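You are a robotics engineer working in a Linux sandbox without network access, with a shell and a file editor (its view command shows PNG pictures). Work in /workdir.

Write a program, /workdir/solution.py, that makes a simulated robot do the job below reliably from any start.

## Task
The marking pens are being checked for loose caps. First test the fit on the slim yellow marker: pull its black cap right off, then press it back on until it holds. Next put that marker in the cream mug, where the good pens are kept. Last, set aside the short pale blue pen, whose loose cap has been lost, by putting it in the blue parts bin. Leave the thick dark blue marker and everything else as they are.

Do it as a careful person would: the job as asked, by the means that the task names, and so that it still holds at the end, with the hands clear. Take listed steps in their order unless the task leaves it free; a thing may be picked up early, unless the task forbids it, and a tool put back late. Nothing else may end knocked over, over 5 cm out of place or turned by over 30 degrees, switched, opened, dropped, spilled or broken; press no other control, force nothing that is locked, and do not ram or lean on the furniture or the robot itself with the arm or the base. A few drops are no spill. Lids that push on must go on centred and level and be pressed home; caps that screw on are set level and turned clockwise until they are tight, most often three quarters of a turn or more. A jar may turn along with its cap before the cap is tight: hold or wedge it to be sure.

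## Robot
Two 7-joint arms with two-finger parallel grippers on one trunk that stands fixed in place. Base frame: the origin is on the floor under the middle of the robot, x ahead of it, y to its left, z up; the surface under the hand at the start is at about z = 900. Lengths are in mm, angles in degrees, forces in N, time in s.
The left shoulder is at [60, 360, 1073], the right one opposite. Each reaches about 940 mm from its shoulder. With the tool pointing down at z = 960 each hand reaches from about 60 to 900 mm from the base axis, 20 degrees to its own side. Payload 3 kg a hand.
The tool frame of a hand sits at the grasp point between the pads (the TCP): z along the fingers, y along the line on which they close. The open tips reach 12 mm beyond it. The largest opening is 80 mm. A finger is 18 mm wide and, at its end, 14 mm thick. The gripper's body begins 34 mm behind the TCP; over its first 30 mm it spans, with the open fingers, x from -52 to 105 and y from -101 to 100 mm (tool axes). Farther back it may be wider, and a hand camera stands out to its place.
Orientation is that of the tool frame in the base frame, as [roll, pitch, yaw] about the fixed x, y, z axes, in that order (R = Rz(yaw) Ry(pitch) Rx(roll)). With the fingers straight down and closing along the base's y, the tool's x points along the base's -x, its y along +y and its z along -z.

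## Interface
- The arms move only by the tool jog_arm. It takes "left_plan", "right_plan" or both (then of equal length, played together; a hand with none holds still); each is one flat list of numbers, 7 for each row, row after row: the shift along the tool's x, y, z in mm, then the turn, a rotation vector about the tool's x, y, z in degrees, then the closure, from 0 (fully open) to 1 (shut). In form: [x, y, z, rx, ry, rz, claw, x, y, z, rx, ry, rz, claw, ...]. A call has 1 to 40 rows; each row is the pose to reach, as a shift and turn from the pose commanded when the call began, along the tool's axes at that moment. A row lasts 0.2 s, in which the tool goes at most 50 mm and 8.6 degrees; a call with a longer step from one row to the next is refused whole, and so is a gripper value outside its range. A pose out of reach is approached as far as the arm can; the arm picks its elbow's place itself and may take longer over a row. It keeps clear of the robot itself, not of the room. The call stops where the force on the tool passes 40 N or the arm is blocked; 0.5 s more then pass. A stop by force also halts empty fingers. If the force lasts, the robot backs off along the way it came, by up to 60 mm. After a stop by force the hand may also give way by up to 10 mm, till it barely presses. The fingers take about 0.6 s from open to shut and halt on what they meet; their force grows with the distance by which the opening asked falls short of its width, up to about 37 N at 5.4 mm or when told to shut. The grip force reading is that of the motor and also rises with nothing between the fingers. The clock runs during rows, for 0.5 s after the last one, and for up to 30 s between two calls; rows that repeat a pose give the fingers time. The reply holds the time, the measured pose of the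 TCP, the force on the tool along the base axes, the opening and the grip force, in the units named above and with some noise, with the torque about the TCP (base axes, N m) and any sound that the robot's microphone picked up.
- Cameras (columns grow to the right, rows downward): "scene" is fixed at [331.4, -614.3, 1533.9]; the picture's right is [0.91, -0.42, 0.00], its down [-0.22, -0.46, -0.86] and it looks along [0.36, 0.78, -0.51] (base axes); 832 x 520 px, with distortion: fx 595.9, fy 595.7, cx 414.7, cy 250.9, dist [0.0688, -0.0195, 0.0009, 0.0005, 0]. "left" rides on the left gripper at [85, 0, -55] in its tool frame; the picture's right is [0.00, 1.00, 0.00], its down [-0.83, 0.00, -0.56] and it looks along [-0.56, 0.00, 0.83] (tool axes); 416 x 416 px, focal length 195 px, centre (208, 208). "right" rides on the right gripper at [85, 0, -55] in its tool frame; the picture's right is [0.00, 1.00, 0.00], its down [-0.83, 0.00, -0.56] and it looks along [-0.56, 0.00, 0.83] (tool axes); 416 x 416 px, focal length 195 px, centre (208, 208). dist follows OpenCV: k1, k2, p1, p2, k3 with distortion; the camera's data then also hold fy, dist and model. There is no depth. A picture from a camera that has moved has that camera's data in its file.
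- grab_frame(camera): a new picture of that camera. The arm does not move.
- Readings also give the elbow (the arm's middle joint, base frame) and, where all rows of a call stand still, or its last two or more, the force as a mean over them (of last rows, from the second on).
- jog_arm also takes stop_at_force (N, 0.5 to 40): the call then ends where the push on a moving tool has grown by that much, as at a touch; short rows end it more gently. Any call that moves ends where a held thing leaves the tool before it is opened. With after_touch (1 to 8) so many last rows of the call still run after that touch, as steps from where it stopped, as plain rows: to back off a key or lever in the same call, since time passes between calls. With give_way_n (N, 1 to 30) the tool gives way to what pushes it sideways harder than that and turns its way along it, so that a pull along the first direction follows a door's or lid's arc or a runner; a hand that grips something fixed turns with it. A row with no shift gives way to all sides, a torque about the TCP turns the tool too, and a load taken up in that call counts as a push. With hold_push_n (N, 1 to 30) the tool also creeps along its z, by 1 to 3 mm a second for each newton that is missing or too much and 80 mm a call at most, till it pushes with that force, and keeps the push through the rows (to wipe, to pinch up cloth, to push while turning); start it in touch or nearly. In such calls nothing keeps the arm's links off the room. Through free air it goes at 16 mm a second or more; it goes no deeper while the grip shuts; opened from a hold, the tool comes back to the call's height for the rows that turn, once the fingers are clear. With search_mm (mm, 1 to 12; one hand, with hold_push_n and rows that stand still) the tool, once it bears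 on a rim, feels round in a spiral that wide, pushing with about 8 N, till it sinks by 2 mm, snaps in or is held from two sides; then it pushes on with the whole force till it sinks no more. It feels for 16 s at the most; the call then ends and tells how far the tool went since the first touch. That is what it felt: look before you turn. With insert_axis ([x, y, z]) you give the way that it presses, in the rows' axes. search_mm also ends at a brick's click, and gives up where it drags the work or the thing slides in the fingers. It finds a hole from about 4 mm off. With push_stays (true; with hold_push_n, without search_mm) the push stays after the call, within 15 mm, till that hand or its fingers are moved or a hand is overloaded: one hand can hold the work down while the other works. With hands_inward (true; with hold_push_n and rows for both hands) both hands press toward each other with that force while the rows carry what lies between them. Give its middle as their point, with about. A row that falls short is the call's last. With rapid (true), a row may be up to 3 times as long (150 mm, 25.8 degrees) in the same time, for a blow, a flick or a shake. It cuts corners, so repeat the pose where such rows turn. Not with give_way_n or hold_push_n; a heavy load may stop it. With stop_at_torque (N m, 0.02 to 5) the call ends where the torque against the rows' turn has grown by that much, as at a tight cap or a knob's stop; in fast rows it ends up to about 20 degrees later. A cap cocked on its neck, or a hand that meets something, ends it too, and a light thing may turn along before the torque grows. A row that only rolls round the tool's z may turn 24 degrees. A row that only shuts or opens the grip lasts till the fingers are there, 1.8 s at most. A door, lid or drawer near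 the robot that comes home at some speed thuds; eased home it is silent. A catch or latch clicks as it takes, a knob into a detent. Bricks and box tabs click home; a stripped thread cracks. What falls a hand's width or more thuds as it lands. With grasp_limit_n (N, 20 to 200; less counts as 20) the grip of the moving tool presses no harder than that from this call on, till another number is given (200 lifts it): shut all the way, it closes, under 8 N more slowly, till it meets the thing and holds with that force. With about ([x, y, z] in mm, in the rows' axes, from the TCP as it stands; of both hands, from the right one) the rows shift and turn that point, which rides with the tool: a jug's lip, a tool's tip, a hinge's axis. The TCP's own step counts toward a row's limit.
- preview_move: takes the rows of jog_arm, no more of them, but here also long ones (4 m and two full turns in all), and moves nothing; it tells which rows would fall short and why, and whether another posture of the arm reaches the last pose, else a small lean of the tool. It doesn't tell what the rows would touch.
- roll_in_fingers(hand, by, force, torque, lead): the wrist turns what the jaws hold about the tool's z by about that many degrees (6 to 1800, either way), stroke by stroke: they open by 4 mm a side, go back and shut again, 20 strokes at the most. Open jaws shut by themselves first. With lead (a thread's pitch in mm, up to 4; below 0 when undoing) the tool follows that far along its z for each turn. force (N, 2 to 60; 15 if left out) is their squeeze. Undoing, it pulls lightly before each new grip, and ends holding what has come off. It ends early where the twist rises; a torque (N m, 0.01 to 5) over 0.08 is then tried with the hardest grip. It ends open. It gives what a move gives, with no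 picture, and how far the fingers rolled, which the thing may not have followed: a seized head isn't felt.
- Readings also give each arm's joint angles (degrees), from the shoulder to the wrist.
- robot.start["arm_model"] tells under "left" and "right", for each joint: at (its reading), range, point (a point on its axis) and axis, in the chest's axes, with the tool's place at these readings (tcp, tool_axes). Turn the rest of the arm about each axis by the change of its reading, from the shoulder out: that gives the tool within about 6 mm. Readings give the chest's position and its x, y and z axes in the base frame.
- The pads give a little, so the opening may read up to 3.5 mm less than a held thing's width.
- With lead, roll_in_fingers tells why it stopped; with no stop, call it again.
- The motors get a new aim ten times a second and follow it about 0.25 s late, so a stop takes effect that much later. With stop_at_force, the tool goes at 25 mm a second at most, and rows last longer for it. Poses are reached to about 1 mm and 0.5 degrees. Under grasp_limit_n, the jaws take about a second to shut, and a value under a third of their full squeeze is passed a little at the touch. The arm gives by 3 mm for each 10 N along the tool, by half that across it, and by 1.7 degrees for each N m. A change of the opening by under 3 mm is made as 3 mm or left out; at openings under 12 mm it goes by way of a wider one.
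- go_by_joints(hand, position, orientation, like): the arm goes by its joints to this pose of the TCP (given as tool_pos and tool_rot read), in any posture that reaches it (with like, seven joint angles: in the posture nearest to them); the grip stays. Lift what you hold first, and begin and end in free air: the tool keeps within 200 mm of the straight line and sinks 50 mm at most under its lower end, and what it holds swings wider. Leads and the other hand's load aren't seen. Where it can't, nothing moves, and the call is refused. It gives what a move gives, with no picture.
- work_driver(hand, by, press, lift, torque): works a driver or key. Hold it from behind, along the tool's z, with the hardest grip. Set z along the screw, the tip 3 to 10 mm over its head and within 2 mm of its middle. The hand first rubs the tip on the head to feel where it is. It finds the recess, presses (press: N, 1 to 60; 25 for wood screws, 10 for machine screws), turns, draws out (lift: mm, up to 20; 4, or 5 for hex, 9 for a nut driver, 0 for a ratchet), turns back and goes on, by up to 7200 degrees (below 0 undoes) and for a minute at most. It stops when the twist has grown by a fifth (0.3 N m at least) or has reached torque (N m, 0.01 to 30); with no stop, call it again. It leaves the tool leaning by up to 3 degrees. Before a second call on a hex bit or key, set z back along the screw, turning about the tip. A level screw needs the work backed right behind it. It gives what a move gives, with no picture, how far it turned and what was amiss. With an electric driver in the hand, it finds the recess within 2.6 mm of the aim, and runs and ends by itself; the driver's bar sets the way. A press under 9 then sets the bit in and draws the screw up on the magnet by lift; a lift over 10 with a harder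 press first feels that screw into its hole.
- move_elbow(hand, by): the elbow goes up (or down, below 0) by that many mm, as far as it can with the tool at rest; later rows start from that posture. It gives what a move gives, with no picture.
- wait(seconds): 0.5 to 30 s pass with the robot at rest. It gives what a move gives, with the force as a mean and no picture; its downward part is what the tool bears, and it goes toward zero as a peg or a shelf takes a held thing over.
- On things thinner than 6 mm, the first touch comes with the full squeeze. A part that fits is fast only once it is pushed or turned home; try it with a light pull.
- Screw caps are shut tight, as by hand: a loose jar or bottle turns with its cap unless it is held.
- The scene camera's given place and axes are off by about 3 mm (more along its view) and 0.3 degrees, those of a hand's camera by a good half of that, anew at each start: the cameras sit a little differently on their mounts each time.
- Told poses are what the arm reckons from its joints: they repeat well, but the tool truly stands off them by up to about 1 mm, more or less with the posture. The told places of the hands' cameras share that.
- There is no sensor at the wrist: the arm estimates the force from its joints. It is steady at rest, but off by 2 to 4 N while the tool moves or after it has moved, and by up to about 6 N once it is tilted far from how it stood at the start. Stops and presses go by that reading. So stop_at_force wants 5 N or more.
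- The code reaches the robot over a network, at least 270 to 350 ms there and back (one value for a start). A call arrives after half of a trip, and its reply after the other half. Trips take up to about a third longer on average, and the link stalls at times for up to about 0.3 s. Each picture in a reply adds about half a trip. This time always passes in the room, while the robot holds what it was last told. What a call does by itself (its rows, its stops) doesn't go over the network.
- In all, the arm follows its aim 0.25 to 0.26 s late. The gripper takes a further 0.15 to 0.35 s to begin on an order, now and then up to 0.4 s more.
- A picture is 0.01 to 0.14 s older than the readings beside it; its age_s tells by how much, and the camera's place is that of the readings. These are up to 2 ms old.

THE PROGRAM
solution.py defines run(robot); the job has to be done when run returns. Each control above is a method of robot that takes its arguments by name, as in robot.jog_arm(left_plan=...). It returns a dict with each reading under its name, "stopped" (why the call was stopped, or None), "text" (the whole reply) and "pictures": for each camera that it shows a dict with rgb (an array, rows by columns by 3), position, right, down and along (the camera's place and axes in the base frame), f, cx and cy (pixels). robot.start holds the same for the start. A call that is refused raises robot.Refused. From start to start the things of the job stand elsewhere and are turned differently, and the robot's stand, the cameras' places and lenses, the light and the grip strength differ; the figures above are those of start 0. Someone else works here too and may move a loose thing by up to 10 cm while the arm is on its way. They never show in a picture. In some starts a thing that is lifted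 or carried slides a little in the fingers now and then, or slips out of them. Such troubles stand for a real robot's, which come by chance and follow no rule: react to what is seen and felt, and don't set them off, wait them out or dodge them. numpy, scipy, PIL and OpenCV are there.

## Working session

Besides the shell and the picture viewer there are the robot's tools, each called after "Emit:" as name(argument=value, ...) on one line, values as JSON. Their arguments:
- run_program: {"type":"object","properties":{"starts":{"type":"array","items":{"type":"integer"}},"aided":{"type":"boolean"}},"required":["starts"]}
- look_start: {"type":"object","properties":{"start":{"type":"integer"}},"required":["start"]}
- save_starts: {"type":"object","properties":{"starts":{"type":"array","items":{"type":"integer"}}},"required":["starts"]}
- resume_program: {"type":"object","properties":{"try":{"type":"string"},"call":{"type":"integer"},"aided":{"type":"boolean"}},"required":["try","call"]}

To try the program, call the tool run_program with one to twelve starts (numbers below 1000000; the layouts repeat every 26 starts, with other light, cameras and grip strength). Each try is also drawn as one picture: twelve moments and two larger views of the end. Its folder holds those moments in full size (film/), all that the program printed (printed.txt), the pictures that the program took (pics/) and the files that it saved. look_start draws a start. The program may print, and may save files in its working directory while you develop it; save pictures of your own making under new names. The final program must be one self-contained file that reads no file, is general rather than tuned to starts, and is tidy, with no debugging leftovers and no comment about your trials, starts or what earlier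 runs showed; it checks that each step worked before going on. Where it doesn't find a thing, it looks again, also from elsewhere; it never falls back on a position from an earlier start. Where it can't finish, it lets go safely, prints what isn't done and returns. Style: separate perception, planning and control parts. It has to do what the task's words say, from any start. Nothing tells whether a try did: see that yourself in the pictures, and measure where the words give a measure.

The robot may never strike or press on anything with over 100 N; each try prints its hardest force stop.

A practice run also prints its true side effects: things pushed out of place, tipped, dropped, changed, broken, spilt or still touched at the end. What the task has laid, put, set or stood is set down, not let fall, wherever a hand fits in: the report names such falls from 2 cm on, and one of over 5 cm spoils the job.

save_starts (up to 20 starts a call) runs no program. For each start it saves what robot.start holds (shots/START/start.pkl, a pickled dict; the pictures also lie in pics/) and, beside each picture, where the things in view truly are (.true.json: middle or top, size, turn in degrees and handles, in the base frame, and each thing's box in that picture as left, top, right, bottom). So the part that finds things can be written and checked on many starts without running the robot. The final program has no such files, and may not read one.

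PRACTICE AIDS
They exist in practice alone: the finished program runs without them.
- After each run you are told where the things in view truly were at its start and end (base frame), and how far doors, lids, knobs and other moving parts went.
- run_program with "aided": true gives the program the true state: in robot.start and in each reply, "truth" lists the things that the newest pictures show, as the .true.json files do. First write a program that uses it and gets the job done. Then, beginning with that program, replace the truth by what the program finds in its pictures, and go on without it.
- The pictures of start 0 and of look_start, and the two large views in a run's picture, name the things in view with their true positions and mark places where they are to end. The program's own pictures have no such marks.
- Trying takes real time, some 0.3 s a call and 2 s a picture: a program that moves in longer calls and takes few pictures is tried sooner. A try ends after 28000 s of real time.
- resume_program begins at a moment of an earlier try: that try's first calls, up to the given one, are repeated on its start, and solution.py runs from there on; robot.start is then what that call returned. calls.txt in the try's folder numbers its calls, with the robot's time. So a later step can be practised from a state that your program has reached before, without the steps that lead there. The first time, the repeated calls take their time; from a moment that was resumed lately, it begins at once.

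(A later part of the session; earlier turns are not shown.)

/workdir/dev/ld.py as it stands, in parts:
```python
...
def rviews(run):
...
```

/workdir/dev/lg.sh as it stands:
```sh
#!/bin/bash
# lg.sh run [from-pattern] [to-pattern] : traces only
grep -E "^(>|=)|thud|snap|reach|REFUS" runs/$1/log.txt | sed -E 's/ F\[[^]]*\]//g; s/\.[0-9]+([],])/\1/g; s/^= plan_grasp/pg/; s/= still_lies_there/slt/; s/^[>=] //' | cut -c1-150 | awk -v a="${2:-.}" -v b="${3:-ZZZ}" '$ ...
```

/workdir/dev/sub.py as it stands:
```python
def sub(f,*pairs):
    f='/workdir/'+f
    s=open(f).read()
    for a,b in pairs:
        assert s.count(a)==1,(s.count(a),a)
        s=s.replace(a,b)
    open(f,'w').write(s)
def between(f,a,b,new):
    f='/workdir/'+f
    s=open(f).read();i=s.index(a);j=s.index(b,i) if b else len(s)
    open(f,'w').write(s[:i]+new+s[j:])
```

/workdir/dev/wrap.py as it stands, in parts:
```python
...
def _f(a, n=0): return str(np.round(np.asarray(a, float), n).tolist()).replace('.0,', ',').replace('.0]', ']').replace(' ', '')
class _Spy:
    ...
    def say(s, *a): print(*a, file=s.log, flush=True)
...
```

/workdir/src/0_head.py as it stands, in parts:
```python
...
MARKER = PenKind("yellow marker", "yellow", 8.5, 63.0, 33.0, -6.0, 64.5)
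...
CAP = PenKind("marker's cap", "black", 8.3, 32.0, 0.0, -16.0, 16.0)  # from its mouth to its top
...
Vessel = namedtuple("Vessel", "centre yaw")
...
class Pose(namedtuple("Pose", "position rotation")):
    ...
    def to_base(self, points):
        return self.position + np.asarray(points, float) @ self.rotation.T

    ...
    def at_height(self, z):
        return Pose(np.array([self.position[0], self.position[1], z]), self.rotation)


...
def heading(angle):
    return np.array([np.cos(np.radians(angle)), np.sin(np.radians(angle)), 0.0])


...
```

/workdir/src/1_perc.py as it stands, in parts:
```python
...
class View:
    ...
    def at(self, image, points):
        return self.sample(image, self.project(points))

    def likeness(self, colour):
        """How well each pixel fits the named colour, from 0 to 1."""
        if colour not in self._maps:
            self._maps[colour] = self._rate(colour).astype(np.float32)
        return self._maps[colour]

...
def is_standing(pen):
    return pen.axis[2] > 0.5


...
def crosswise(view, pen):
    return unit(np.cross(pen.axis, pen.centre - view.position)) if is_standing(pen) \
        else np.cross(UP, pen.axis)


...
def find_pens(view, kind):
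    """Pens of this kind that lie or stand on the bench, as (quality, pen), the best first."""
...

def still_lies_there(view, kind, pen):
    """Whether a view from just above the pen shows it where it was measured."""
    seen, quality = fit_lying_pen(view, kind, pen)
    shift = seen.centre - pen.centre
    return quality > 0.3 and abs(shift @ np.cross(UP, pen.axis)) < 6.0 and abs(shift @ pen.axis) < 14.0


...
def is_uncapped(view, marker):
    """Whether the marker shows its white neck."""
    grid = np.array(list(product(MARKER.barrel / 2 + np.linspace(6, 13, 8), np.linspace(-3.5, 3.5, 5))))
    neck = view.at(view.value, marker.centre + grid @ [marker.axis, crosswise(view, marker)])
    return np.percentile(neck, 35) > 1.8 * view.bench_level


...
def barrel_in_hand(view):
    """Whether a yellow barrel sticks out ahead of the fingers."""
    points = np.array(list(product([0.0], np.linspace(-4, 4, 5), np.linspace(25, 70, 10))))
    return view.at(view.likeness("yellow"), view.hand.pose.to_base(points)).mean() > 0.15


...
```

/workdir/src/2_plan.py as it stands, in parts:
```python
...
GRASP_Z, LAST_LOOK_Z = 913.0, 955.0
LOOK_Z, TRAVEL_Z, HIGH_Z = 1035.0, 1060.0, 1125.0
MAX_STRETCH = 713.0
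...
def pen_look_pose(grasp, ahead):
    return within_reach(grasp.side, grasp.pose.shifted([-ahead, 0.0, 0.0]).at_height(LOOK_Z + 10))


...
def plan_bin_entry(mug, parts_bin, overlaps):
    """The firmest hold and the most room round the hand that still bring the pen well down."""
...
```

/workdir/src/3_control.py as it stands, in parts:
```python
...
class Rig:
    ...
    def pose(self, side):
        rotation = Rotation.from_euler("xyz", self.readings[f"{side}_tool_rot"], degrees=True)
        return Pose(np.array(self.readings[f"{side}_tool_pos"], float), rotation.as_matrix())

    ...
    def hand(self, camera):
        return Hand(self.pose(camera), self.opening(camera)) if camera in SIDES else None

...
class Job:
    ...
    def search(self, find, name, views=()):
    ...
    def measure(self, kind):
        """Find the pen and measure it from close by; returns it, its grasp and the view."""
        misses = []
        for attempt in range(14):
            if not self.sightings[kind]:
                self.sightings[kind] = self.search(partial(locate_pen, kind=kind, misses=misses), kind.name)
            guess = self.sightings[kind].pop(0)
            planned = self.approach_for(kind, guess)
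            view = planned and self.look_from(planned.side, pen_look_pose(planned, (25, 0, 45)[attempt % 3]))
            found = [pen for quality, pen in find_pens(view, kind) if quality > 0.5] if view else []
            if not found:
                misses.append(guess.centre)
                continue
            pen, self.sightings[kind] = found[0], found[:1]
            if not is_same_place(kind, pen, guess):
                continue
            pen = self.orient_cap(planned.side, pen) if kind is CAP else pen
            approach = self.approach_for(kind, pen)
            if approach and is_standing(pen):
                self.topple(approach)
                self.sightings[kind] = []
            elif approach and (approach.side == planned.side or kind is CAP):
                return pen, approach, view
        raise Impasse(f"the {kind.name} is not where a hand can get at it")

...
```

```bash
cd /workdir && python3 - <<'EOF'
import sys; sys.path.insert(0,'dev')
from sub import sub, between
sub('src/2_plan.py',('LOOK_Z, TRAVEL_Z, HIGH_Z = 1035.0, 1060.0, 1125.0','LOOK_Z, TRAVEL_Z, HIGH_Z = 1042.0, 1060.0, 1125.0'),('.at_height(LOOK_Z + 10))','.at_height(LOOK_Z + 3))'))
sub('src/3_control.py',('''            found = [pen for quality, pen in find_pens(view, kind) if quality > 0.5] if view else []
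''','''            found = find_pens_close_by(view, kind) if view else []
'''))
sub('src/1_perc.py',('''def still_lies_there(''','''def find_pens_close_by(view, kind):
    return [pen for quality, pen in find_pens(view, kind) if quality > (0.6 if kind is CAP else 0.5)]


def still_lies_there('''))
EOF
cat > dev/t27.py <<'EOF'
exec(open('/workdir/dev/ld.py').read())
from multiprocessing import Pool
import re
def go(r):
    r=r.split('/')[1];L=open(f'runs/{r}/log.txt').read().split('\n');V={v.name:v for v in rviews(r)};U=[];B=[]
    for i,l in enumerate(L):
        m=re.search(r'PIC (\S+)',l)
        if not m: continue
        v=V[m.group(1)]
        if v.hand and abs(v.hand.pose.position[2]-1045)<4 and i+1<len(L) and 'plan_grasp' in L[i+1]:
            for pen in find_pens_close_by(v,MARKER)[:1]:
                if is_standing(pen): continue
                grid = np.array(list(product(MARKER.barrel / 2 + np.linspace(6, 13, 8), np.linspace(-3.5, 3.5, 5))))
                neck = v.at(v.value, pen.centre + grid @ [pen.axis, crosswise(v, pen)])
                U.append(round(float(np.percentile(neck,35)/v.bench_level),1))
        if 'left' in v.name and 9<v.hand.opening<30 and ('marker@l' in l or 'cap@l' in l):
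            points = np.array(list(product([0.0], np.linspace(-4, 4, 5), np.linspace(25, 70, 10))))
            B.append(('M' if 'marker@l' in l else 'c')+f'{v.at(v.likeness("yellow"), v.hand.pose.to_base(points)).mean():.2f}')
    return U,B
with Pool(8) as P: R=P.map(go,sorted(glob.glob('runs/01[04]*')+glob.glob('runs/02[12]*')))
print(sorted(u for U,B in R for u in U));print(sorted(b for U,B in R for b in B))
EOF
python3 dev/t27.py
cat > dev/x8.py <<'EOF'
def EXTRA(spy):
    rng = np.random.default_rng(int(abs(spy.start['left_tool_pos'][0]) * 10))
    def wrong(v, turn): return Vessel(v.centre + rng.uniform(50, 100) * heading(rng.uniform(0, 360)), v.yaw + rng.uniform(-turn, turn))
    def before(name, act):
        f = getattr(Job, name); done = []
        def g(self, *a):
            if not done: done.append(1); act(self); spy.say('= perturbed', name, _f(self.mug.centre), _f(self.bin.centre))
            return f(self, *a)
        setattr(Job, name, g)
    def mug(j): j.mug = wrong(j.mug, 20)
    def bin_(j):
        j.bin = wrong(j.bin, 20)
        if j.bin_plan: j.bin_views = []; j.bin_plan = plan_bin_entry(j.mug, j.bin, [j.bin_plan.overlap]); j.bin_views = KEEP[:]
    KEEP = []
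    before('deal_with_marker', mug); before('stand_in_mug', mug)
    before('deal_with_pen', bin_); before('lower_into_bin', bin_)
EOF
./mk.sh dev/wrap.py dev/x8.py
```

```text
[0.0, 0.6, 0.6, 0.6, 0.6, 0.6, 0.6, 0.6, 0.6, 0.6, 0.6, 0.6, 0.6, 0.6, 0.6, 0.7, 0.7, 0.7, 0.7, 0.7, 0.7, 0.7, 0.7, 0.7, 0.7, 0.7, 0.7, 0.7, 0.7, 0.7, 0.7, 0.7, 0.7, 0.7, 0.7, 0.8, 0.8, 1.1, 2.2, 2.5, 2.6, 2.6, 2.7, 2.8, 2.8, 2.8, 2.9, 2.9, 3.0, 3.0, 3.1, 3.2, 3.2, 3.2, 3.3, 3.3, 3.4, 3.5, 3.8, 3.9]
['M0.80', 'M0.83', 'M0.87', 'M0.88', 'M0.88', 'M0.89', 'M0.89', 'M0.89', 'M0.89', 'M0.90', 'M0.90', 'M0.90', 'M0.90', 'M0.90', 'M0.90', 'M0.91', 'M0.92', 'M0.92', 'M0.93', 'M0.93', 'M0.94', 'M0.97', 'M0.97', 'M0.98', 'M0.99', 'M0.99', 'M1.00', 'M1.00', 'M1.00', 'M1.00', 'c0.00', 'c0.00', 'c0.00', 'c0.00', 'c0.00', 'c0.00', 'c0.00', 'c0.00', 'c0.01', 'c0.01', 'c0.02', 'c0.02', 'c0.03', 'c0.04', 'c0.04', 'c0.04']
```

Emit:
run_program(starts=[2,9,15,19,22,24], aided=true)

```text
start 2: the program ran to its end; ended at 266 s after 111 calls; force stops 0; side effects: none; picture: runs/023_start2/film.png
truly, at the start (base frame, mm): bullet marker middle [610.0, 18.0, 908.0], turned -90.0 degrees; mug middle [539.0, 137.0, 947.0], turned 172.0 degrees; flux pen middle [532.0, -129.0, 910.0], turned -67.0 degrees; parts bin middle [817.0, 103.0, 962.0], turned -97.0 degrees; spray bottle trigger middle [883.0, 460.0, 1125.0], turned to -0.0 degrees (shut 0.0, open 20.0); paint marker cap middle [555.0, 273.0, 912.0], turned -136.0 degrees; paint marker middle [517.0, 249.0, 912.0], turned -91.0 degrees; aluminium block middle [610.0, -340.0, 915.0], turned -90.0 degrees; kitchen scale tare button middle [664.0, -235.0, 919.0], slid to -0.0 (shut 0.0, open 2.0); sanding block middle [780.0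, 270.0, 915.0], turned -85.0 degrees
truly, at the end (base frame, mm): bullet marker middle [559.0, 133.0, 951.0], turned 152.0 degrees; mug middle [539.0, 137.0, 947.0], turned 172.0 degrees; flux pen middle [839.0, 110.0, 914.0], turned -55.0 degrees; parts bin middle [817.0, 103.0, 962.0], turned -97.0 degrees; bullet marker cap middle [559.0, 133.0, 986.0], turned 146.0 degrees; paint marker middle [517.0, 249.0, 912.0], turned -91.0 degrees; paint marker cap middle [555.0, 273.0, 912.0], turned -136.0 degrees
truly, parts that move: spray bottle trigger turns from 0 (shut) to 20 (open) degrees: -0 at the start, -0 to -0 on the way, -0 at the end; kitchen scale tare button slides from 0 (shut) to 2 (open) mm: -0 at the start, -0 to -0 on the way, -0 at the end
Setback: the hand met something on its way down to the yellow marker.
The job is done.
time 265.8 pics 20

start 9: the program ran to its end; ended at 207 s after 87 calls; force stops 0; side effects: flux pen was let fall 2 cm into its place; picture: runs/023_start9/film.png
truly, at the start (base frame, mm): bullet marker middle [660.0, -32.0, 908.0], turned -90.0 degrees; mug middle [617.0, 81.0, 947.0], turned -15.0 degrees; flux pen middle [582.0, -179.0, 910.0], turned -67.0 degrees; parts bin middle [885.0, 10.0, 962.0], turned -111.0 degrees; kitchen scale tare button middle [714.0, -285.0, 919.0], slid to -0.0 (shut 0.0, open 2.0); aluminium block middle [660.0, -390.0, 915.0], turned -90.0 degrees; kitchen scale middle [800.0, -230.0, 909.0], turned -90.0 degrees; paint marker middle [567.0, 199.0, 912.0], turned -91.0 degrees
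truly, at the end (base frame, mm): bullet marker middle [600.0, 88.0, 951.0], turned 137.0 degrees; mug middle [617.0, 81.0, 947.0], turned -15.0 degrees; flux pen middle [861.0, 39.0, 914.0], turned -83.0 degrees; parts bin middle [885.0, 10.0, 962.0], turned -111.0 degrees; bullet marker cap middle [600.0, 88.0, 986.0], turned 137.0 degrees; paint marker middle [567.0, 199.0, 912.0], turned -91.0 degrees; paint marker cap middle [605.0, 223.0, 912.0], turned -136.0 degrees
truly, parts that move: kitchen scale tare button slides from 0 (shut) to 2 (open) mm: -0 at the start, -0 to -0 on the way, -0 at the end; spray bottle trigger turns from 0 (shut) to 20 (open) degrees: -0 at the start, -0 to -0 on the way, -0 at the end
The job is done.
time 206.5 pics 16

start 15: the program ran to its end; ended at 460 s after 169 calls; force stops 0; side effects: none; picture: runs/023_start15/film.png
truly, at the start (base frame, mm): bullet marker middle [710.0, 18.0, 908.0], turned -90.0 degrees; mug middle [694.0, 387.0, 947.0], turned 116.0 degrees; flux pen middle [632.0, -129.0, 910.0], turned -67.0 degrees; parts bin middle [937.0, 70.0, 962.0], turned 75.0 degrees; kitchen scale tare button middle [764.0, -235.0, 919.0], slid to -0.0 (shut 0.0, open 2.0); aluminium block middle [710.0, -340.0, 915.0], turned -90.0 degrees; paint marker middle [617.0, 249.0, 912.0], turned -91.0 degrees; kitchen scale middle [850.0, -180.0, 909.0], turned -90.0 degrees; paint marker cap middle [655.0, 273.0, 912.0], turned -136.0 degrees
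truly, at the end (base frame, mm): bullet marker middle [704.0, 371.0, 951.0], turned 134.0 degrees; mug middle [694.0, 387.0, 947.0], turned 116.0 degrees; flux pen middle [886.0, 88.0, 914.0], turned -111.0 degrees; parts bin middle [935.0, 71.0, 962.0], turned 75.0 degrees; bullet marker cap middle [704.0, 371.0, 986.0], turned 134.0 degrees; paint marker middle [617.0, 249.0, 912.0], turned -91.0 degrees; paint marker cap middle [655.0, 273.0, 912.0], turned -136.0 degrees
truly, parts that move: kitchen scale tare button slides from 0 (shut) to 2 (open) mm: -0 at the start, -0 to -0 on the way, -0 at the end; spray bottle trigger turns from 0 (shut) to 20 (open) degrees: -0 at the start, -0 to -0 on the way, -0 at the end; desk fan vanes turns from 0 (shut) to 180 (open) degrees: 0 at the start, 0 to 0 on the way, 0 at the end; desk fan speed dial turns from 0 (shut) to 120 (open) degrees: 0 at the start, 0 to 0 on the way, 0 at the end
Setback: the pen could not be brought low enough in the bin.
The job is done.
time 459.8 pics 39

start 19: the program ran to its end; ended at 193 s after 83 calls; force stops 0; side effects: none; picture: runs/023_start19/film.png
truly, at the start (base frame, mm): bullet marker middle [660.0, -32.0, 908.0], turned -90.0 degrees; mug middle [566.0, 82.0, 947.0], turned -152.0 degrees; flux pen middle [582.0, -179.0, 910.0], turned -67.0 degrees; parts bin middle [867.0, 46.0, 962.0], turned -106.0 degrees; paint marker middle [567.0, 199.0, 912.0], turned -91.0 degrees; paint marker cap middle [605.0, 223.0, 912.0], turned -136.0 degrees; kitchen scale tare button middle [714.0, -285.0, 919.0], slid to -0.0 (shut 0.0, open 2.0); aluminium block middle [660.0, -390.0, 915.0], turned -90.0 degrees
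truly, at the end (base frame, mm): mug middle [566.0, 82.0, 947.0], turned -152.0 degrees; flux pen middle [844.0, 82.0, 914.0], turned -66.0 degrees; parts bin middle [867.0, 46.0, 962.0], turned -106.0 degrees; bullet marker cap middle [584.0, 92.0, 986.0], turned 134.0 degrees; paint marker middle [567.0, 199.0, 912.0], turned -91.0 degrees; paint marker cap middle [605.0, 223.0, 912.0], turned -136.0 degrees
truly, parts that move: kitchen scale tare button slides from 0 (shut) to 2 (open) mm: -0 at the start, -0 to -0 on the way, -0 at the end
The job is done.
time 193.2 pics 14

start 22: the program ran to its end; ended at 193 s after 83 calls; force stops 0; side effects: none; picture: runs/023_start22/film.png
truly, at the start (base frame, mm): bullet marker middle [610.0, 68.0, 908.0], turned -90.0 degrees; mug middle [591.0, 448.0, 947.0], turned -148.0 degrees; flux pen middle [532.0, -79.0, 910.0], turned -67.0 degrees; parts bin middle [850.0, 120.0, 962.0], turned -90.0 degrees; kitchen scale tare button middle [664.0, -185.0, 919.0], slid to -0.0 (shut 0.0, open 2.0); aluminium block middle [610.0, -290.0, 915.0], turned -90.0 degrees; paint marker middle [517.0, 299.0, 912.0], turned -91.0 degrees; paint marker cap middle [555.0, 323.0, 912.0], turned -136.0 degrees; kitchen scale middle [750.0, -130.0, 909.0], turned -90.0 degrees; bullet marker cap middle [642.0, 83.0, 908.0], turned -134.0 degrees
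truly, at the end (base frame, mm): bullet marker middle [608.0, 461.0, 951.0], turned 135.0 degrees; mug middle [591.0, 448.0, 947.0], turned -148.0 degrees; flux pen middle [929.0, 143.0, 914.0], turned -56.0 degrees; parts bin middle [850.0, 120.0, 962.0], turned -90.0 degrees; bullet marker cap middle [608.0, 461.0, 986.0], turned 135.0 degrees; paint marker middle [517.0, 299.0, 912.0], turned -91.0 degrees; paint marker cap middle [555.0, 323.0, 912.0], turned -136.0 degrees; aluminium block middle [610.0, -290.0, 915.0], turned -90.0 degrees
truly, parts that move: kitchen scale tare button slides from 0 (shut) to 2 (open) mm: -0 at the start, -0 to -0 on the way, -0 at the end; spray bottle trigger turns from 0 (shut) to 20 (open) degrees: -0 at the start, -0 to -0 on the way, -0 at the end; desk fan vanes turns from 0 (shut) to 180 (open) degrees: 0 at the start, 0 to 0 on the way, 0 at the end; desk fan speed dial turns from 0 (shut) to 120 (open) degrees: 0 at the start, 0 to 0 on the way, 0 at the end
The job is done.
time 193.2 pics 13

start 24: the program ran to its end; ended at 356 s after 136 calls; force stops 0; side effects: flux pen was let fall 3 cm into its place; picture: runs/023_start24/film.png
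truly, at the start (base frame, mm): bullet marker middle [660.0, 18.0, 908.0], turned -90.0 degrees; mug middle [626.0, 379.0, 947.0], turned 141.0 degrees; flux pen middle [582.0, -129.0, 910.0], turned -67.0 degrees; parts bin middle [887.0, 69.0, 962.0], turned 0.0 degrees; paint marker cap middle [605.0, 273.0, 912.0], turned -136.0 degrees; paint marker middle [567.0, 249.0, 912.0], turned -91.0 degrees; kitchen scale tare button middle [714.0, -235.0, 919.0], slid to -0.0 (shut 0.0, open 2.0); aluminium block middle [660.0, -340.0, 915.0], turned -90.0 degrees; desk fan vanes middle [837.0, 664.0, 1165.0], turned to 0.0 degrees (shut 0.0, open 180.0); spray bottle trigger middle [933.0, 460.0, 1125.0], turned to -0.0 degrees (shut 0.0, open 20.0)
truly, at the end (base frame, mm): bullet marker middle [642.0, 371.0, 951.0], turned 150.0 degrees; mug middle [626.0, 379.0, 947.0], turned 141.0 degrees; flux pen middle [871.0, 35.0, 914.0], turned -108.0 degrees; parts bin middle [887.0, 69.0, 962.0], turned 0.0 degrees; bullet marker cap middle [642.0, 371.0, 986.0], turned 150.0 degrees; paint marker middle [567.0, 249.0, 912.0], turned -91.0 degrees; paint marker cap middle [605.0, 273.0, 912.0], turned -136.0 degrees
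truly, parts that move: kitchen scale tare button slides from 0 (shut) to 2 (open) mm: -0 at the start, -0 to -0 on the way, -0 at the end; desk fan vanes turns from 0 (shut) to 180 (open) degrees: 0 at the start, 0 to 0 on the way, 0 at the end; spray bottle trigger turns from 0 (shut) to 20 (open) degrees: -0 at the start, -0 to -0 on the way, -0 at the end; desk fan speed dial turns from 0 (shut) to 120 (open) degrees: 0 at the start, 0 to 0 on the way, 0 at the end
Setback: a move was stopped (stopped in row 15 (left hand): the held thing left the tool; the commanded pose is now the measured one).
The job is done.
time 355.3 pics 25
```

```bash
cd /workdir && python3 - <<'EOF'
import sys; sys.path.insert(0,'dev')
from sub import sub, between
sub('src/1_perc.py',('np.percentile(neck, 35) > 1.8','np.percentile(neck, 35) > 1.6'),('.mean() > 0.15','.mean() > 0.4'))
EOF
dev/lg.sh 023_start15 "perturbed deal_with_pen" | sed 's/mug \[[0-9,]*\] //g'; echo; grep STOP runs/023_start2/log.txt | head -3 | cut -c1-120;  sed -n '/> lower_into_bin/,/> recover/p' runs/023_start15/log.txt | grep STOP | cut -c1-60; dev/lg.sh 023_start24 "perturbed deal_with_pen" | sed 's/mug \[[0-9,]*\] //g'
```

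```text
perturbed deal_with_pen [705,372,900] [989,152,900]|look_at_bin bin [937,65,163]|plan_bin_entry [869,101,998,-21,16,-6] ov11.0 fall 46.5|present|measure|pg right [639,-129,913,212] 39 True pen [625,-138]|pg right [637,-124,913,213] 39 True pen [623,-133]|try_grasp|slt True|take_end|let_left_have|plan_bin_entry [819,-3,997,-193,14,-3] ov11.0 fall 45.0|perturbed lower_into_bin [705,372,900] [891,-19,900]|lower_into_bin|look_at_bin bin [928,65,-15]|plan_bin_entry [882,93,974,-124,27,8] ov11.0 fall 25.2|look_at_bin bin [937,69,-14]|plan_bin_entry [890,103,975,-103,27,-5] ov11.0 fall 25.6|look_at_bin bin [937,69,-14]|look_at_bin bin [938,69,-14]|plan_bin_entry [893,115,975,-97,26,7] ov11.0 fall 25.6|look_at_bin bin [938,70,-14]|look_at_bin bin [938,70,-14]|plan_bin_entry [891,92,975,-109,26,4] ov11.0 fall 25.7|look_at_bin bin [938,70,-14]|look_at_bin bin [937,70,-14]|plan_bin_entry [889,92,975,-107,26,6] ov11.0 fall 25.6|recover|clear_hands|set_down|look_at_bin bin [945,66,164]|pen_in_bin False|plan_bin_entry [873,99,999,-16,17,-5] ov11.0 fall 47.2|present|measure|pg right [646,3,913,208] 39 True pen [631,-5]|pg right [658,10,913,208] 39 True pen [643,2]|try_grasp|slt False|measure|pg right [658,10,913,208] 39 True pen [643,2]|pg right [719,22,913,220] 45 True pen [704,15]|pg right [717,21,913,219] 45 True pen [701,14]|try_grasp|slt True|take_end|let_left_have|lower_into_bin|look_at_bin bin [935,69,164]|plan_bin_entry [862,96,998,-195,15,-4] ov11.0 fall 45.4|look_at_bin bin [936,68,164]|look_at_bin bin [936,68,164]|pen_in_bin True|clear_hands

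10 t22 l[479.7,299.9,1260.3] F[1,-0,1] w80.1 R[592.9,10.2,957.3] F[-1,-0,-2] w35.0 STOP 
31 t62 L[548.3,69.9,1105.2] F[-2,1,1] w0.0 r[548.5,2.3,1043.5] F[1,-2,-2] w17.9 STOP 
32 t63 L[548.1,68.7,1103.2] F[-2,-0,1] w0.0 r[548.4,0.6,1042] F[1,-1,1] w17.9 STOP 
83 t225 L[862.7,108.7,1029.2] F[0,0,3] w22.6 r[440.3,-210,13
84 t226 L[863,108.5,1029] F[1,-1,3] w22.6 r[440.3,-210,1319.
89 t240 L[871.4,109,1021.5] F[2,-0,4] w22.6 r[440.5,-210,131
90 t242 L[871.5,109,1021.4] F[-0,0,2] w22.6 r[440.3,-210,131
95 t258 L[866.7,88.9,1021.7] F[-1,0,1] w22.6 r[440.3,-210,13
96 t259 L[867.9,88.7,1018.9] F[-0,-1,1] w22.6 r[440.4,-210,1
97 t260 L[871.1,90.1,1013.6] F[2,1,2] w22.6 r[440.4,-210,131
98 t262 L[871.1,89.6,1013.3] F[1,1,3] w22.6 r[440.4,-210,131
163 t447 L[861.4,95.1,996.5] F[-1,0,2] w22.6 r[440,-210.1,13
164 t448 L[862.3,95,996.4] F[1,1,1] w22.6 r[440,-210.1,1320.
perturbed deal_with_pen [643,371,900] [896,119,900]|look_at_bin bin [889,114,89]|plan_bin_entry [865,96,972,3,12,-11] ov25.0 fall 33.1|present|measure|pg right [588,-123,913,213] 39 True pen [574,-133]|pg right [584,-124,913,213] 39 True pen [570,-134]|try_grasp|slt True|take_end|let_left_have|plan_bin_entry [878,99,961,-194,20,-23] ov25.0 fall 24.8|perturbed lower_into_bin [643,371,900] [851,165,900]|lower_into_bin|72 t175 L[779,131,1101] w0.0 r[439,-210,1319] w45.3 STOP heard: thud|recover|clear_hands|look_at_bin bin [892,68,90]|pen_in_bin False|plan_bin_entry [868,41,977,-1,18,-15] ov18.0 fall 33.3|present|measure|pg left [741,107,913,-25] 45 False pen [734,113]|pg left [739,95,913,-27] 57 False pen [735,107]|try_grasp|slt True|set_down|measure|pg right [521,41,913,40] 39 True pen [534,52]|pg right [525,53,913,54] 39 True pen [534,67]|try_grasp|slt True|take_end|let_left_have|lower_into_bin|look_at_bin bin [892,68,90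]|look_at_bin bin [892,68,90]|pen_in_bin True|clear_hands
```

```bash
cd /workdir && ls && wc -l src/* && cat mk.sh && cat src/0_head.py src/1_perc.py | head -420
```

```text
dev
mk.sh
pics
runs
shots
solution.py
src
start0
  125 src/0_head.py
  487 src/1_perc.py
  337 src/2_plan.py
  612 src/3_control.py
 1561 total
#!/bin/bash
cd /workdir; cat src/*.py "$@" > solution.py; python3 -c "import ast;ast.parse(open('solution.py').read())"
"""Test the yellow marker's cap, stand the marker in the mug, put the pale pen in the bin.

The right hand takes each pen off the bench and the left hand takes it over by one end, so
that it can be lowered end first onto the floor of the mug or the bin.

Parts: known shapes, geometry, perception, planning, control, and the job itself.
Lengths are in mm, angles in degrees and forces in N.
"""
from collections import namedtuple
from functools import partial
from itertools import product

import cv2
import numpy as np
from scipy.ndimage import maximum_filter
from scipy.spatial.transform import Rotation

# ======================================================================================
# Known shapes
# ======================================================================================

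BENCH_Z = 900.0
WORK_AREA = ((380.0, 1060.0), (-520.0, 620.0))
SHARED_MIDDLE, SHARED_RADIUS = np.array([620.0, 0.0, BENCH_Z]), 330.0  # where both hands work
SHOULDER = {"left": np.array([60.0, 360.0, 1073.0]), "right": np.array([60.0, -360.0, 1073.0])}
PAD_CORNER = (11.1, 8.0, -6.1)  # where a pad meets its finger; y counts from the pad's face
FINGERTIP = 12.0

# A pen is a coloured barrel with a head, the cap or the bare nib, in front of it. Along its
# axis from the barrel's middle, it is picked up at `grip`, and the other hand takes the end
# that lies at `end`.
PenKind = namedtuple("PenKind", "name colour radius barrel head grip end")
MARKER = PenKind("yellow marker", "yellow", 8.5, 63.0, 33.0, -6.0, 64.5)
FLUX_PEN = PenKind("pale blue pen", "pale", 10.5, 56.0, 21.0, 17.0, -28.0)
CAP = PenKind("marker's cap", "black", 8.3, 32.0, 0.0, -16.0, 16.0)  # from its mouth to its top
MARKER_LENGTH, FLUX_LENGTH = MARKER.barrel + MARKER.head, FLUX_PEN.barrel + FLUX_PEN.head

MUG_RADIUS, MUG_RIM_Z, MUG_FLOOR_Z = 39.0, 995.0, 907.5
BIN_HALF_LENGTH, BIN_HALF_WIDTH = 117.5, 75.0
BIN_RIM_Z, BIN_LIP_Z, BIN_FLOOR_Z = 1025.0, 975.0, 903.5

# centre: middle of the barrel; axis: from the tail to the cap or nib.
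Pen = namedtuple("Pen", "centre axis")
# centre: on the bench; yaw: toward the mug's handle, or from the bin's low front to its back.
Vessel = namedtuple("Vessel", "centre yaw")

# ======================================================================================
# Geometry
# ======================================================================================

UP = np.array([0.0, 0.0, 1.0])


class Pose(namedtuple("Pose", "position rotation")):
    """A tool frame in the base frame."""

    def to_base(self, points):
        return self.position + np.asarray(points, float) @ self.rotation.T

    def to_tool(self, points):
        return (np.asarray(points, float) - self.position) @ self.rotation

    def shifted(self, offset):
        return Pose(self.to_base(offset), self.rotation)

    def advanced(self, distance):
        return self.shifted([0.0, 0.0, distance])

    def at_height(self, z):
        return Pose(np.array([self.position[0], self.position[1], z]), self.rotation)


Hand = namedtuple("Hand", "pose opening")


def unit(vector):
    return np.asarray(vector, float) / np.linalg.norm(vector)


def wrap(angle):
    return (angle + 180.0) % 360.0 - 180.0


def heading(angle):
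    return np.array([np.cos(np.radians(angle)), np.sin(np.radians(angle)), 0.0])


def bearing(vector):
    return float(np.degrees(np.arctan2(vector[1], vector[0])))


def turn(axis, angle):
    return Rotation.from_euler(axis, angle, degrees=True).as_matrix()


def ramp(value, low, high):
    return np.clip((value - low) / (high - low), 0.0, 1.0)


def circle(radius, z, count=24):
    angles = np.linspace(0.0, 2 * np.pi, count, endpoint=False)
    return np.c_[radius * np.cos(angles), radius * np.sin(angles), np.full(count, z)]


def corners(low, high):
    return np.array(list(product(*zip(low, high))), float)


def climb(score, start, steps, rounds):
    """Maximise score by a pattern search whose steps are halved `rounds` times."""
    best, steps = np.array(start, float), np.array(steps, float)
    top = score(best)
    for _ in range(rounds):
        for _ in range(12):
            before = top
            for shift in np.vstack([np.diag(steps), -np.diag(steps)]):
                value = score(best + shift)
                if value > top:
                    best, top = best + shift, value
            if top == before:
                break
        steps = steps / 2
    return best, top


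# ======================================================================================
# Perception
# ======================================================================================

class View:
    """One picture, undistorted and white-balanced, with a mask of what the hand leaves free."""

    def __init__(self, picture, hand=None, gains=None, mount_error=(0.0, 0.0, 0.0)):
        self.axes = np.array([picture["right"], picture["down"], picture["along"]], float)
        self.position = np.array(picture["position"], float) + np.asarray(mount_error) @ self.axes
        self.hand = hand
        self.focal = np.array([picture["f"], picture.get("fy", picture["f"])], float)
        self.middle = np.array([picture["cx"], picture["cy"]], float) - 0.5
        rgb = np.ascontiguousarray(picture["rgb"][:, :, :3])
        if "dist" in picture:
            matrix = np.array([[self.focal[0], 0, self.middle[0]],
                               [0, self.focal[1], self.middle[1]], [0, 0, 1]])
            rgb = cv2.undistort(rgb, matrix, np.array(picture["dist"], float))
        rgb = cv2.GaussianBlur(rgb.astype(np.float32), (0, 0), 0.7)
        self.free = (rgb.max(axis=2) > 0).astype(np.float32)
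        if hand is not None:
            self._hide_hand()
        bench = self._bench_colour(rgb)
        self.gains = bench.mean() / bench * [0.98, 1.0, 1.02] if gains is None else gains
        self.rgb = (rgb * self.gains).astype(np.float32)
        self.value = self.rgb.max(axis=2)
        self.bench_level = float(bench.mean())
        self._maps = {}

    def _hide_hand(self):
        gap = self.hand.opening / 2 - 1.5
        parts = [corners((-30, -150, -50), (22, 150, -32))]
        for side in (1, -1):
            tip = corners((-11, gap, -14), (11, gap + 18, 15)) * [1, side, 1]
            root = corners((-13, gap + 9, -36), (13, gap + 34, -19)) * [1, side, 1]
            parts.append(np.vstack([tip, root]))
        for part in parts:
            pixels = np.round(self.project(self.hand.pose.to_base(part))).astype(np.int32)
            cv2.fillConvexPoly(self.free, cv2.convexHull(pixels), 0.0)
        self.free[max(pixels[:, 1].max(), 0):] = 0.0

    def _bench_colour(self, rgb):
        rows, columns = np.nonzero(self.free[::4, ::4])
        colours = rgb[::4, ::4][rows, columns]
        on_bench = in_work_area(self.on_level(np.c_[columns, rows] * 4.0, BENCH_Z))
        on_bench &= np.ptp(colours, axis=1) < 0.45 * colours.max(axis=1)
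        colours = colours[on_bench] if on_bench.sum() > 200 else colours
        level = colours.mean(axis=1)
        low, high = np.percentile(level, [15, 65])
        return np.maximum(np.median(colours[(level >= low) & (level <= high)], axis=0), 1.0)

    def project(self, points):
        seen = (np.asarray(points) - self.position) @ self.axes.T
        pixels = seen[..., :2] / np.maximum(seen[..., 2:], 1e-3) * self.focal + self.middle
        return np.clip(pixels, -3000.0, 3000.0)

    def on_level(self, pixels, z):
        rays = np.c_[(pixels - self.middle) / self.focal, np.ones(len(pixels))] @ self.axes
        return self.position + rays * ((z - self.position[2]) / np.minimum(rays[:, 2:], -1e-3))

    @staticmethod
    def sample(image, pixels):
        grid = np.ascontiguousarray(pixels, np.float32).reshape(-1, 1, 2)
        values = np.concatenate([cv2.remap(image, grid[i:i + 30000], None, cv2.INTER_LINEAR)
                                 for i in range(0, len(grid), 30000)])
        return values.reshape(pixels.shape[:-1] + image.shape[2:])

    def at(self, image, points):
        return self.sample(image, self.project(points))

    def likeness(self, colour):
        """How well each pixel fits the named colour, from 0 to 1."""
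        if colour not in self._maps:
            self._maps[colour] = self._rate(colour).astype(np.float32)
        return self._maps[colour]

    def _rate(self, colour):
        red, green, blue = np.moveaxis(self.rgb / (self.value[..., None] + 4.0), 2, 0)
        level = self.value / self.bench_level
        if colour == "yellow":
            strength = (np.minimum(red, green) - blue) * self.value
            return ramp(strength, 12, 75) * ramp(green - red, -0.2, -0.1) * ramp(green - red, 0.3, 0.2) \
                * ramp(np.minimum(red, green) - blue, 0.15, 0.3)
        if colour == "pale":
            return ramp(level, 1.3, 2.3) * ramp(red - blue, 0.25, 0.12)
        if colour == "black":  # as dark as the bench, but without its blue tinge
            warmth = np.log((self.rgb[..., 0] + 8.0) / (self.rgb[..., 2] + 8.0))
            around = cv2.medianBlur(np.clip(400 * warmth + 128, 0, 255).astype(np.uint8), 71)
            excess = cv2.GaussianBlur(warmth - (around - 128.0) / 400, (0, 0), 0.8)
            halo = ramp(cv2.dilate(excess, np.ones((7, 7))), 0.26, 0.36)
            return ramp(excess, 0.015, 0.065) * (1.0 - halo) * ramp(level, 3.0, 2.2)
        if colour == "green":
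            return ramp(green - red, 0.12, 0.22) * ramp(green - blue, 0.08, 0.16) * ramp(level, 0.5, 0.8)
        if colour == "blue":
            return ramp(blue - red, 0.28, 0.5) * ramp(green - red, 0.02, 0.1)
        return ramp(red - blue, 0.05, 0.15) * ramp(red - blue, 0.56, 0.44) \
            * ramp(red - green, 0.17, 0.11) * ramp(level, 0.8, 1.3)

    def outline_contrast(self, colour, points, reach=1.5):
        """Colour just inside the points' convex outline less that just outside, and the share seen."""
        hull = cv2.convexHull(self.project(points).astype(np.float32))[:, 0]
        ring = np.vstack([hull, hull[:1]])
        run = np.r_[0.0, np.cumsum(np.linalg.norm(np.diff(ring, axis=0), axis=1))]
        if len(hull) < 3 or run[-1] < 8:
            return 0.0, 0.0
        stations = (np.arange(120) + 0.5) * run[-1] / 120
        side = np.minimum(np.searchsorted(run, stations) - 1, len(hull) - 1)
        along = np.diff(ring, axis=0)[side] / np.maximum(np.diff(run)[side, None], 1e-6)
        edge = ring[side] + along * (stations - run[side])[:, None]
        outward = along[:, ::-1] * [1, -1]
        pixels = edge + np.array([-1, -0.4, 0.4, 1])[:, None, None] * reach * outward
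        seen = self.sample(self.free, pixels).min(axis=0)
        contrast = np.array([0.5, 0.5, -0.5, -0.5]) @ self.sample(self.likeness(colour), pixels)
        return float((contrast * seen).mean()), float(seen.mean())


def find_mount_error(view):
    """How far a hand camera is off its told place, along its own axes, from its own two pads."""
    x, y, z = PAD_CORNER
    reach = np.linspace(2.0, 15.0, 10)[:, None]
    edges = [([x, y, z] + reach * [0, 0, 1], np.array([0.0, 0.8, 0.0])),
             ([x, y, z] + reach * [-1, 0, 0], np.array([0.0, 0.6, -0.6]))]
    pad, finger = (np.vstack([(line + sign * across + [0, view.hand.opening / 2, 0]) * [1, side, 1]
                              for line, across in edges for side in (1, -1)]) for sign in (-1, 1))
    pad, finger = view.hand.pose.to_base(pad), view.hand.pose.to_base(finger)
    shade = np.log(view.value + 25.0)

    def score(error):
        shift = np.asarray(error) @ view.axes
        return float((view.at(shade, finger - shift) - view.at(shade, pad - shift)).mean())
    start = max(product(np.arange(-6.0, 6.1, 1.5), repeat=3), key=score)
    error, contrast = climb(score, start, [0.75] * 3, 4)
    return error if contrast > 0.2 else np.zeros(3)


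def in_work_area(points):
    (x0, x1), (y0, y1) = WORK_AREA
    return (points[..., 0] > x0) & (points[..., 0] < x1) & (points[..., 1] > y0) & (points[..., 1] < y1)


def fit_outline(views, colour, shape, start, steps, reaches=(6.0, 3.0, 1.5)):
    """Move shape(parameters) until its outline lies on the colour's edge in all views.

    Returns the parameters and the mean contrast along the visible outline."""
    best, steps = np.array(start, float), np.array(steps, float)
    for reach in reaches:
        def score(parameters):
            points = shape(parameters)
            return sum(view.outline_contrast(colour, points, reach)[0] for view in views)
        best, _ = climb(score, best, steps * reach, 3)
    contrast, seen = np.sum([view.outline_contrast(colour, shape(best), 3.0) for view in views], axis=0)
    return best, contrast / max(seen, 0.7)


# ---- pens ----

def barrel_points(kind, pen, tapered=True):
    half, radius = kind.barrel / 2, kind.radius
    tail = radius - (3.0 if tapered else 1.0)
    rings = np.vstack([circle(tail, -half), circle(radius, 6 - half), circle(radius, half)])
    side = unit(np.cross(pen.axis, [0.3, 0.2, 1.0]))
    return pen.centre + rings @ np.array([side, np.cross(pen.axis, side), pen.axis])


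def lying_pen(kind, parameters):
    return Pen(np.array([parameters[0], parameters[1], BENCH_Z + kind.radius]), heading(parameters[2]))


def standing_pen(kind, parameters):
    return Pen(np.array([parameters[0], parameters[1], BENCH_Z + kind.barrel / 2]), UP)


def is_standing(pen):
    return pen.axis[2] > 0.5


def fit_lying_pen(view, kind, pen, tapered=True, reaches=(3.0, 1.5)):
    pixel = np.linalg.norm(pen.centre - view.position) / view.focal[0]
    best, quality = fit_outline([view], kind.colour,
                                lambda p: barrel_points(kind, lying_pen(kind, p), tapered),
                                [pen.centre[0], pen.centre[1], bearing(pen.axis)],
                                [0.6 * pixel, 0.6 * pixel, 1.2 * pixel], reaches)
    return lying_pen(kind, best), quality


def fit_standing_pen(view, kind, foot):
    pixel = np.linalg.norm(foot - view.position) / view.focal[0]
    best, quality = fit_outline([view], kind.colour,
                                lambda p: barrel_points(kind, standing_pen(kind, p)),
                                foot[:2], [0.6 * pixel] * 2, (3.0, 1.5))
    return standing_pen(kind, best), quality


def crosswise(view, pen):
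    return unit(np.cross(pen.axis, pen.centre - view.position)) if is_standing(pen) \
        else np.cross(UP, pen.axis)


def head_evidence(view, kind, pen):
    """How much the strip ahead of the barrel, where the cap or nib is, differs from the bench."""
    across = crosswise(view, pen)
    stations = pen.centre + np.outer(kind.barrel / 2 + np.linspace(4, kind.head - 2, 14), pen.axis)
    strip = stations[:, None] + np.outer(np.linspace(-0.45, 0.45, 5) * kind.radius, across)
    beside = stations[:, None] + np.outer([-22, -18, -15, 15, 18, 22], across)
    bench = np.median(view.at(view.value, beside)) + 5.0
    difference = np.log((view.at(view.value, strip) + 5.0) / bench)
    return float((np.minimum(np.abs(difference), 0.7) * view.at(view.free, strip)).mean())


def cap_match(view, cap):
    """From 0 to 1: whether this is a dark, glossy thing on plain bench, and not the pale pen's head."""
    axes = np.array([cap.axis, crosswise(view, cap)])
    grid = np.array(list(product(np.linspace(-1, 1, 9), repeat=2)))
    body = view.at(view.value, cap.centre + (grid * [14.0, 7.5]) @ axes)
    ring = view.at(view.value, cap.centre + (circle(1.0, 0.0, 32)[:, :2] * [30.0, 21.0]) @ axes)
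    bench = np.median(ring) + 1.0
    plain = (np.abs(np.log((ring + 1.0) / bench)) < 0.45).mean()
    nearby = np.vstack([circle(radius, BENCH_Z + FLUX_PEN.radius, 32) for radius in (20, 25, 30)])
    pale = view.at(view.likeness("pale"), nearby + cap.centre * [1, 1, 0]).mean()
    return float(ramp(plain, 0.6, 0.85) * ramp(pale, 0.1, 0.05) * ramp(body.std() / bench, 0.05, 0.09)
                 * ramp(abs(np.log(bench / view.bench_level)), 0.9, 0.7)
                 * ramp(np.percentile(body, 15) / bench, 1.02, 0.92))


def colour_match(view, kind, pen):
    """From 0 to 1; low for look-alikes such as a sponge's side, a display, a label or a lilac cap."""
    if kind is CAP:
        return cap_match(view, pen)
    grid = np.array(list(product(np.linspace(-1, 1, 15), np.linspace(-1, 1, 7))))
    axes = np.array([pen.axis, crosswise(view, pen)])
    around = pen.centre + (grid * [0.5 * kind.barrel + 14, kind.radius + 10]) @ axes
    if kind.colour == "yellow":
        return float(ramp(view.at(view.likeness("green"), around).mean(), 0.1, 0.03))
    body = pen.centre + (grid * [0.45 * kind.barrel, 0.7 * kind.radius]) @ axes
    red, green, blue = view.at(view.rgb, body).mean(axis=0)
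    bluish = (2 * blue - red - green) / (blue + 1.0)
    tip = pen.centre + np.outer(kind.barrel / 2 + np.linspace(0.55, 1.1, 8) * kind.head, pen.axis)
    tip_colours = view.at(view.rgb, tip)
    brass = ramp((tip_colours[:, 0] - tip_colours[:, 2]).max() / view.bench_level, 0.15, 0.4)
    match = brass * ramp(bluish, -0.14, -0.08)
    if not is_standing(pen):
        match = max(match, ramp(bluish, -0.05, 0.05))
    blue_around = view.at(view.likeness("blue"), around).mean()
    return float(match * ramp(bluish, 0.45, 0.3) * ramp(blue_around, 0.14, 0.06))


def read_as_lying(view, kind, guess):
    pen, _ = fit_lying_pen(view, kind, guess, tapered=False)
    reverse = Pen(pen.centre, -pen.axis)
    if head_evidence(view, kind, reverse) > head_evidence(view, kind, pen):
        pen = reverse
    return fit_lying_pen(view, kind, pen, reaches=(1.5,))


def read_as_standing(view, kind, outline):
    nearest = outline[np.linalg.norm(outline - view.position, axis=1).argmin()]
    foot = nearest + kind.radius * heading(bearing(nearest - view.position))
    return fit_standing_pen(view, kind, foot)


def find_pens(view, kind):
    """Pens of this kind that lie or stand on the bench, as (quality, pen), the best first."""
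    mask = ((view.likeness(kind.colour) > 0.5) & (view.free > 0.5)).astype(np.uint8)
    mask = cv2.morphologyEx(mask, cv2.MORPH_CLOSE, np.ones((5, 5), np.uint8))
    found = []
    for contour in cv2.findContours(mask, cv2.RETR_EXTERNAL, cv2.CHAIN_APPROX_NONE)[0]:
        outline = view.on_level(contour[:, 0].astype(float), BENCH_Z + kind.radius)
        middle, size, angle = cv2.minAreaRect(outline[:, :2].astype(np.float32))
        length, width = max(size) / kind.barrel, min(size) / kind.radius
        if len(contour) < 14 or not (in_work_area(np.array(middle)) and 0.4 < length < 2.6
                                     and 0.8 < width < 3.8):
            continue
        fits = [read_as_standing(view, kind, outline)]
        if 0.7 < length < 1.6 or kind is CAP:
            guess = lying_pen(kind, [*middle, angle if size[0] > size[1] else angle + 90])
            fits.append(read_as_lying(view, kind, guess))
        pen, quality = max(fits, key=lambda fit: fit[1])
        quality *= colour_match(view, kind, pen)
        if quality > (0.5 if is_standing(pen) else 0.35):
            found.append((quality, pen))
    return sorted(found, key=lambda item: -item[0])


def find_pens_close_by(view, kind):
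    return [pen for quality, pen in find_pens(view, kind) if quality > (0.6 if kind is CAP else 0.5)]


def still_lies_there(view, kind, pen):
    """Whether a view from just above the pen shows it where it was measured."""
    seen, quality = fit_lying_pen(view, kind, pen)
    shift = seen.centre - pen.centre
    return quality > 0.3 and abs(shift @ np.cross(UP, pen.axis)) < 6.0 and abs(shift @ pen.axis) < 14.0


def is_same_place(kind, pen, other):
```

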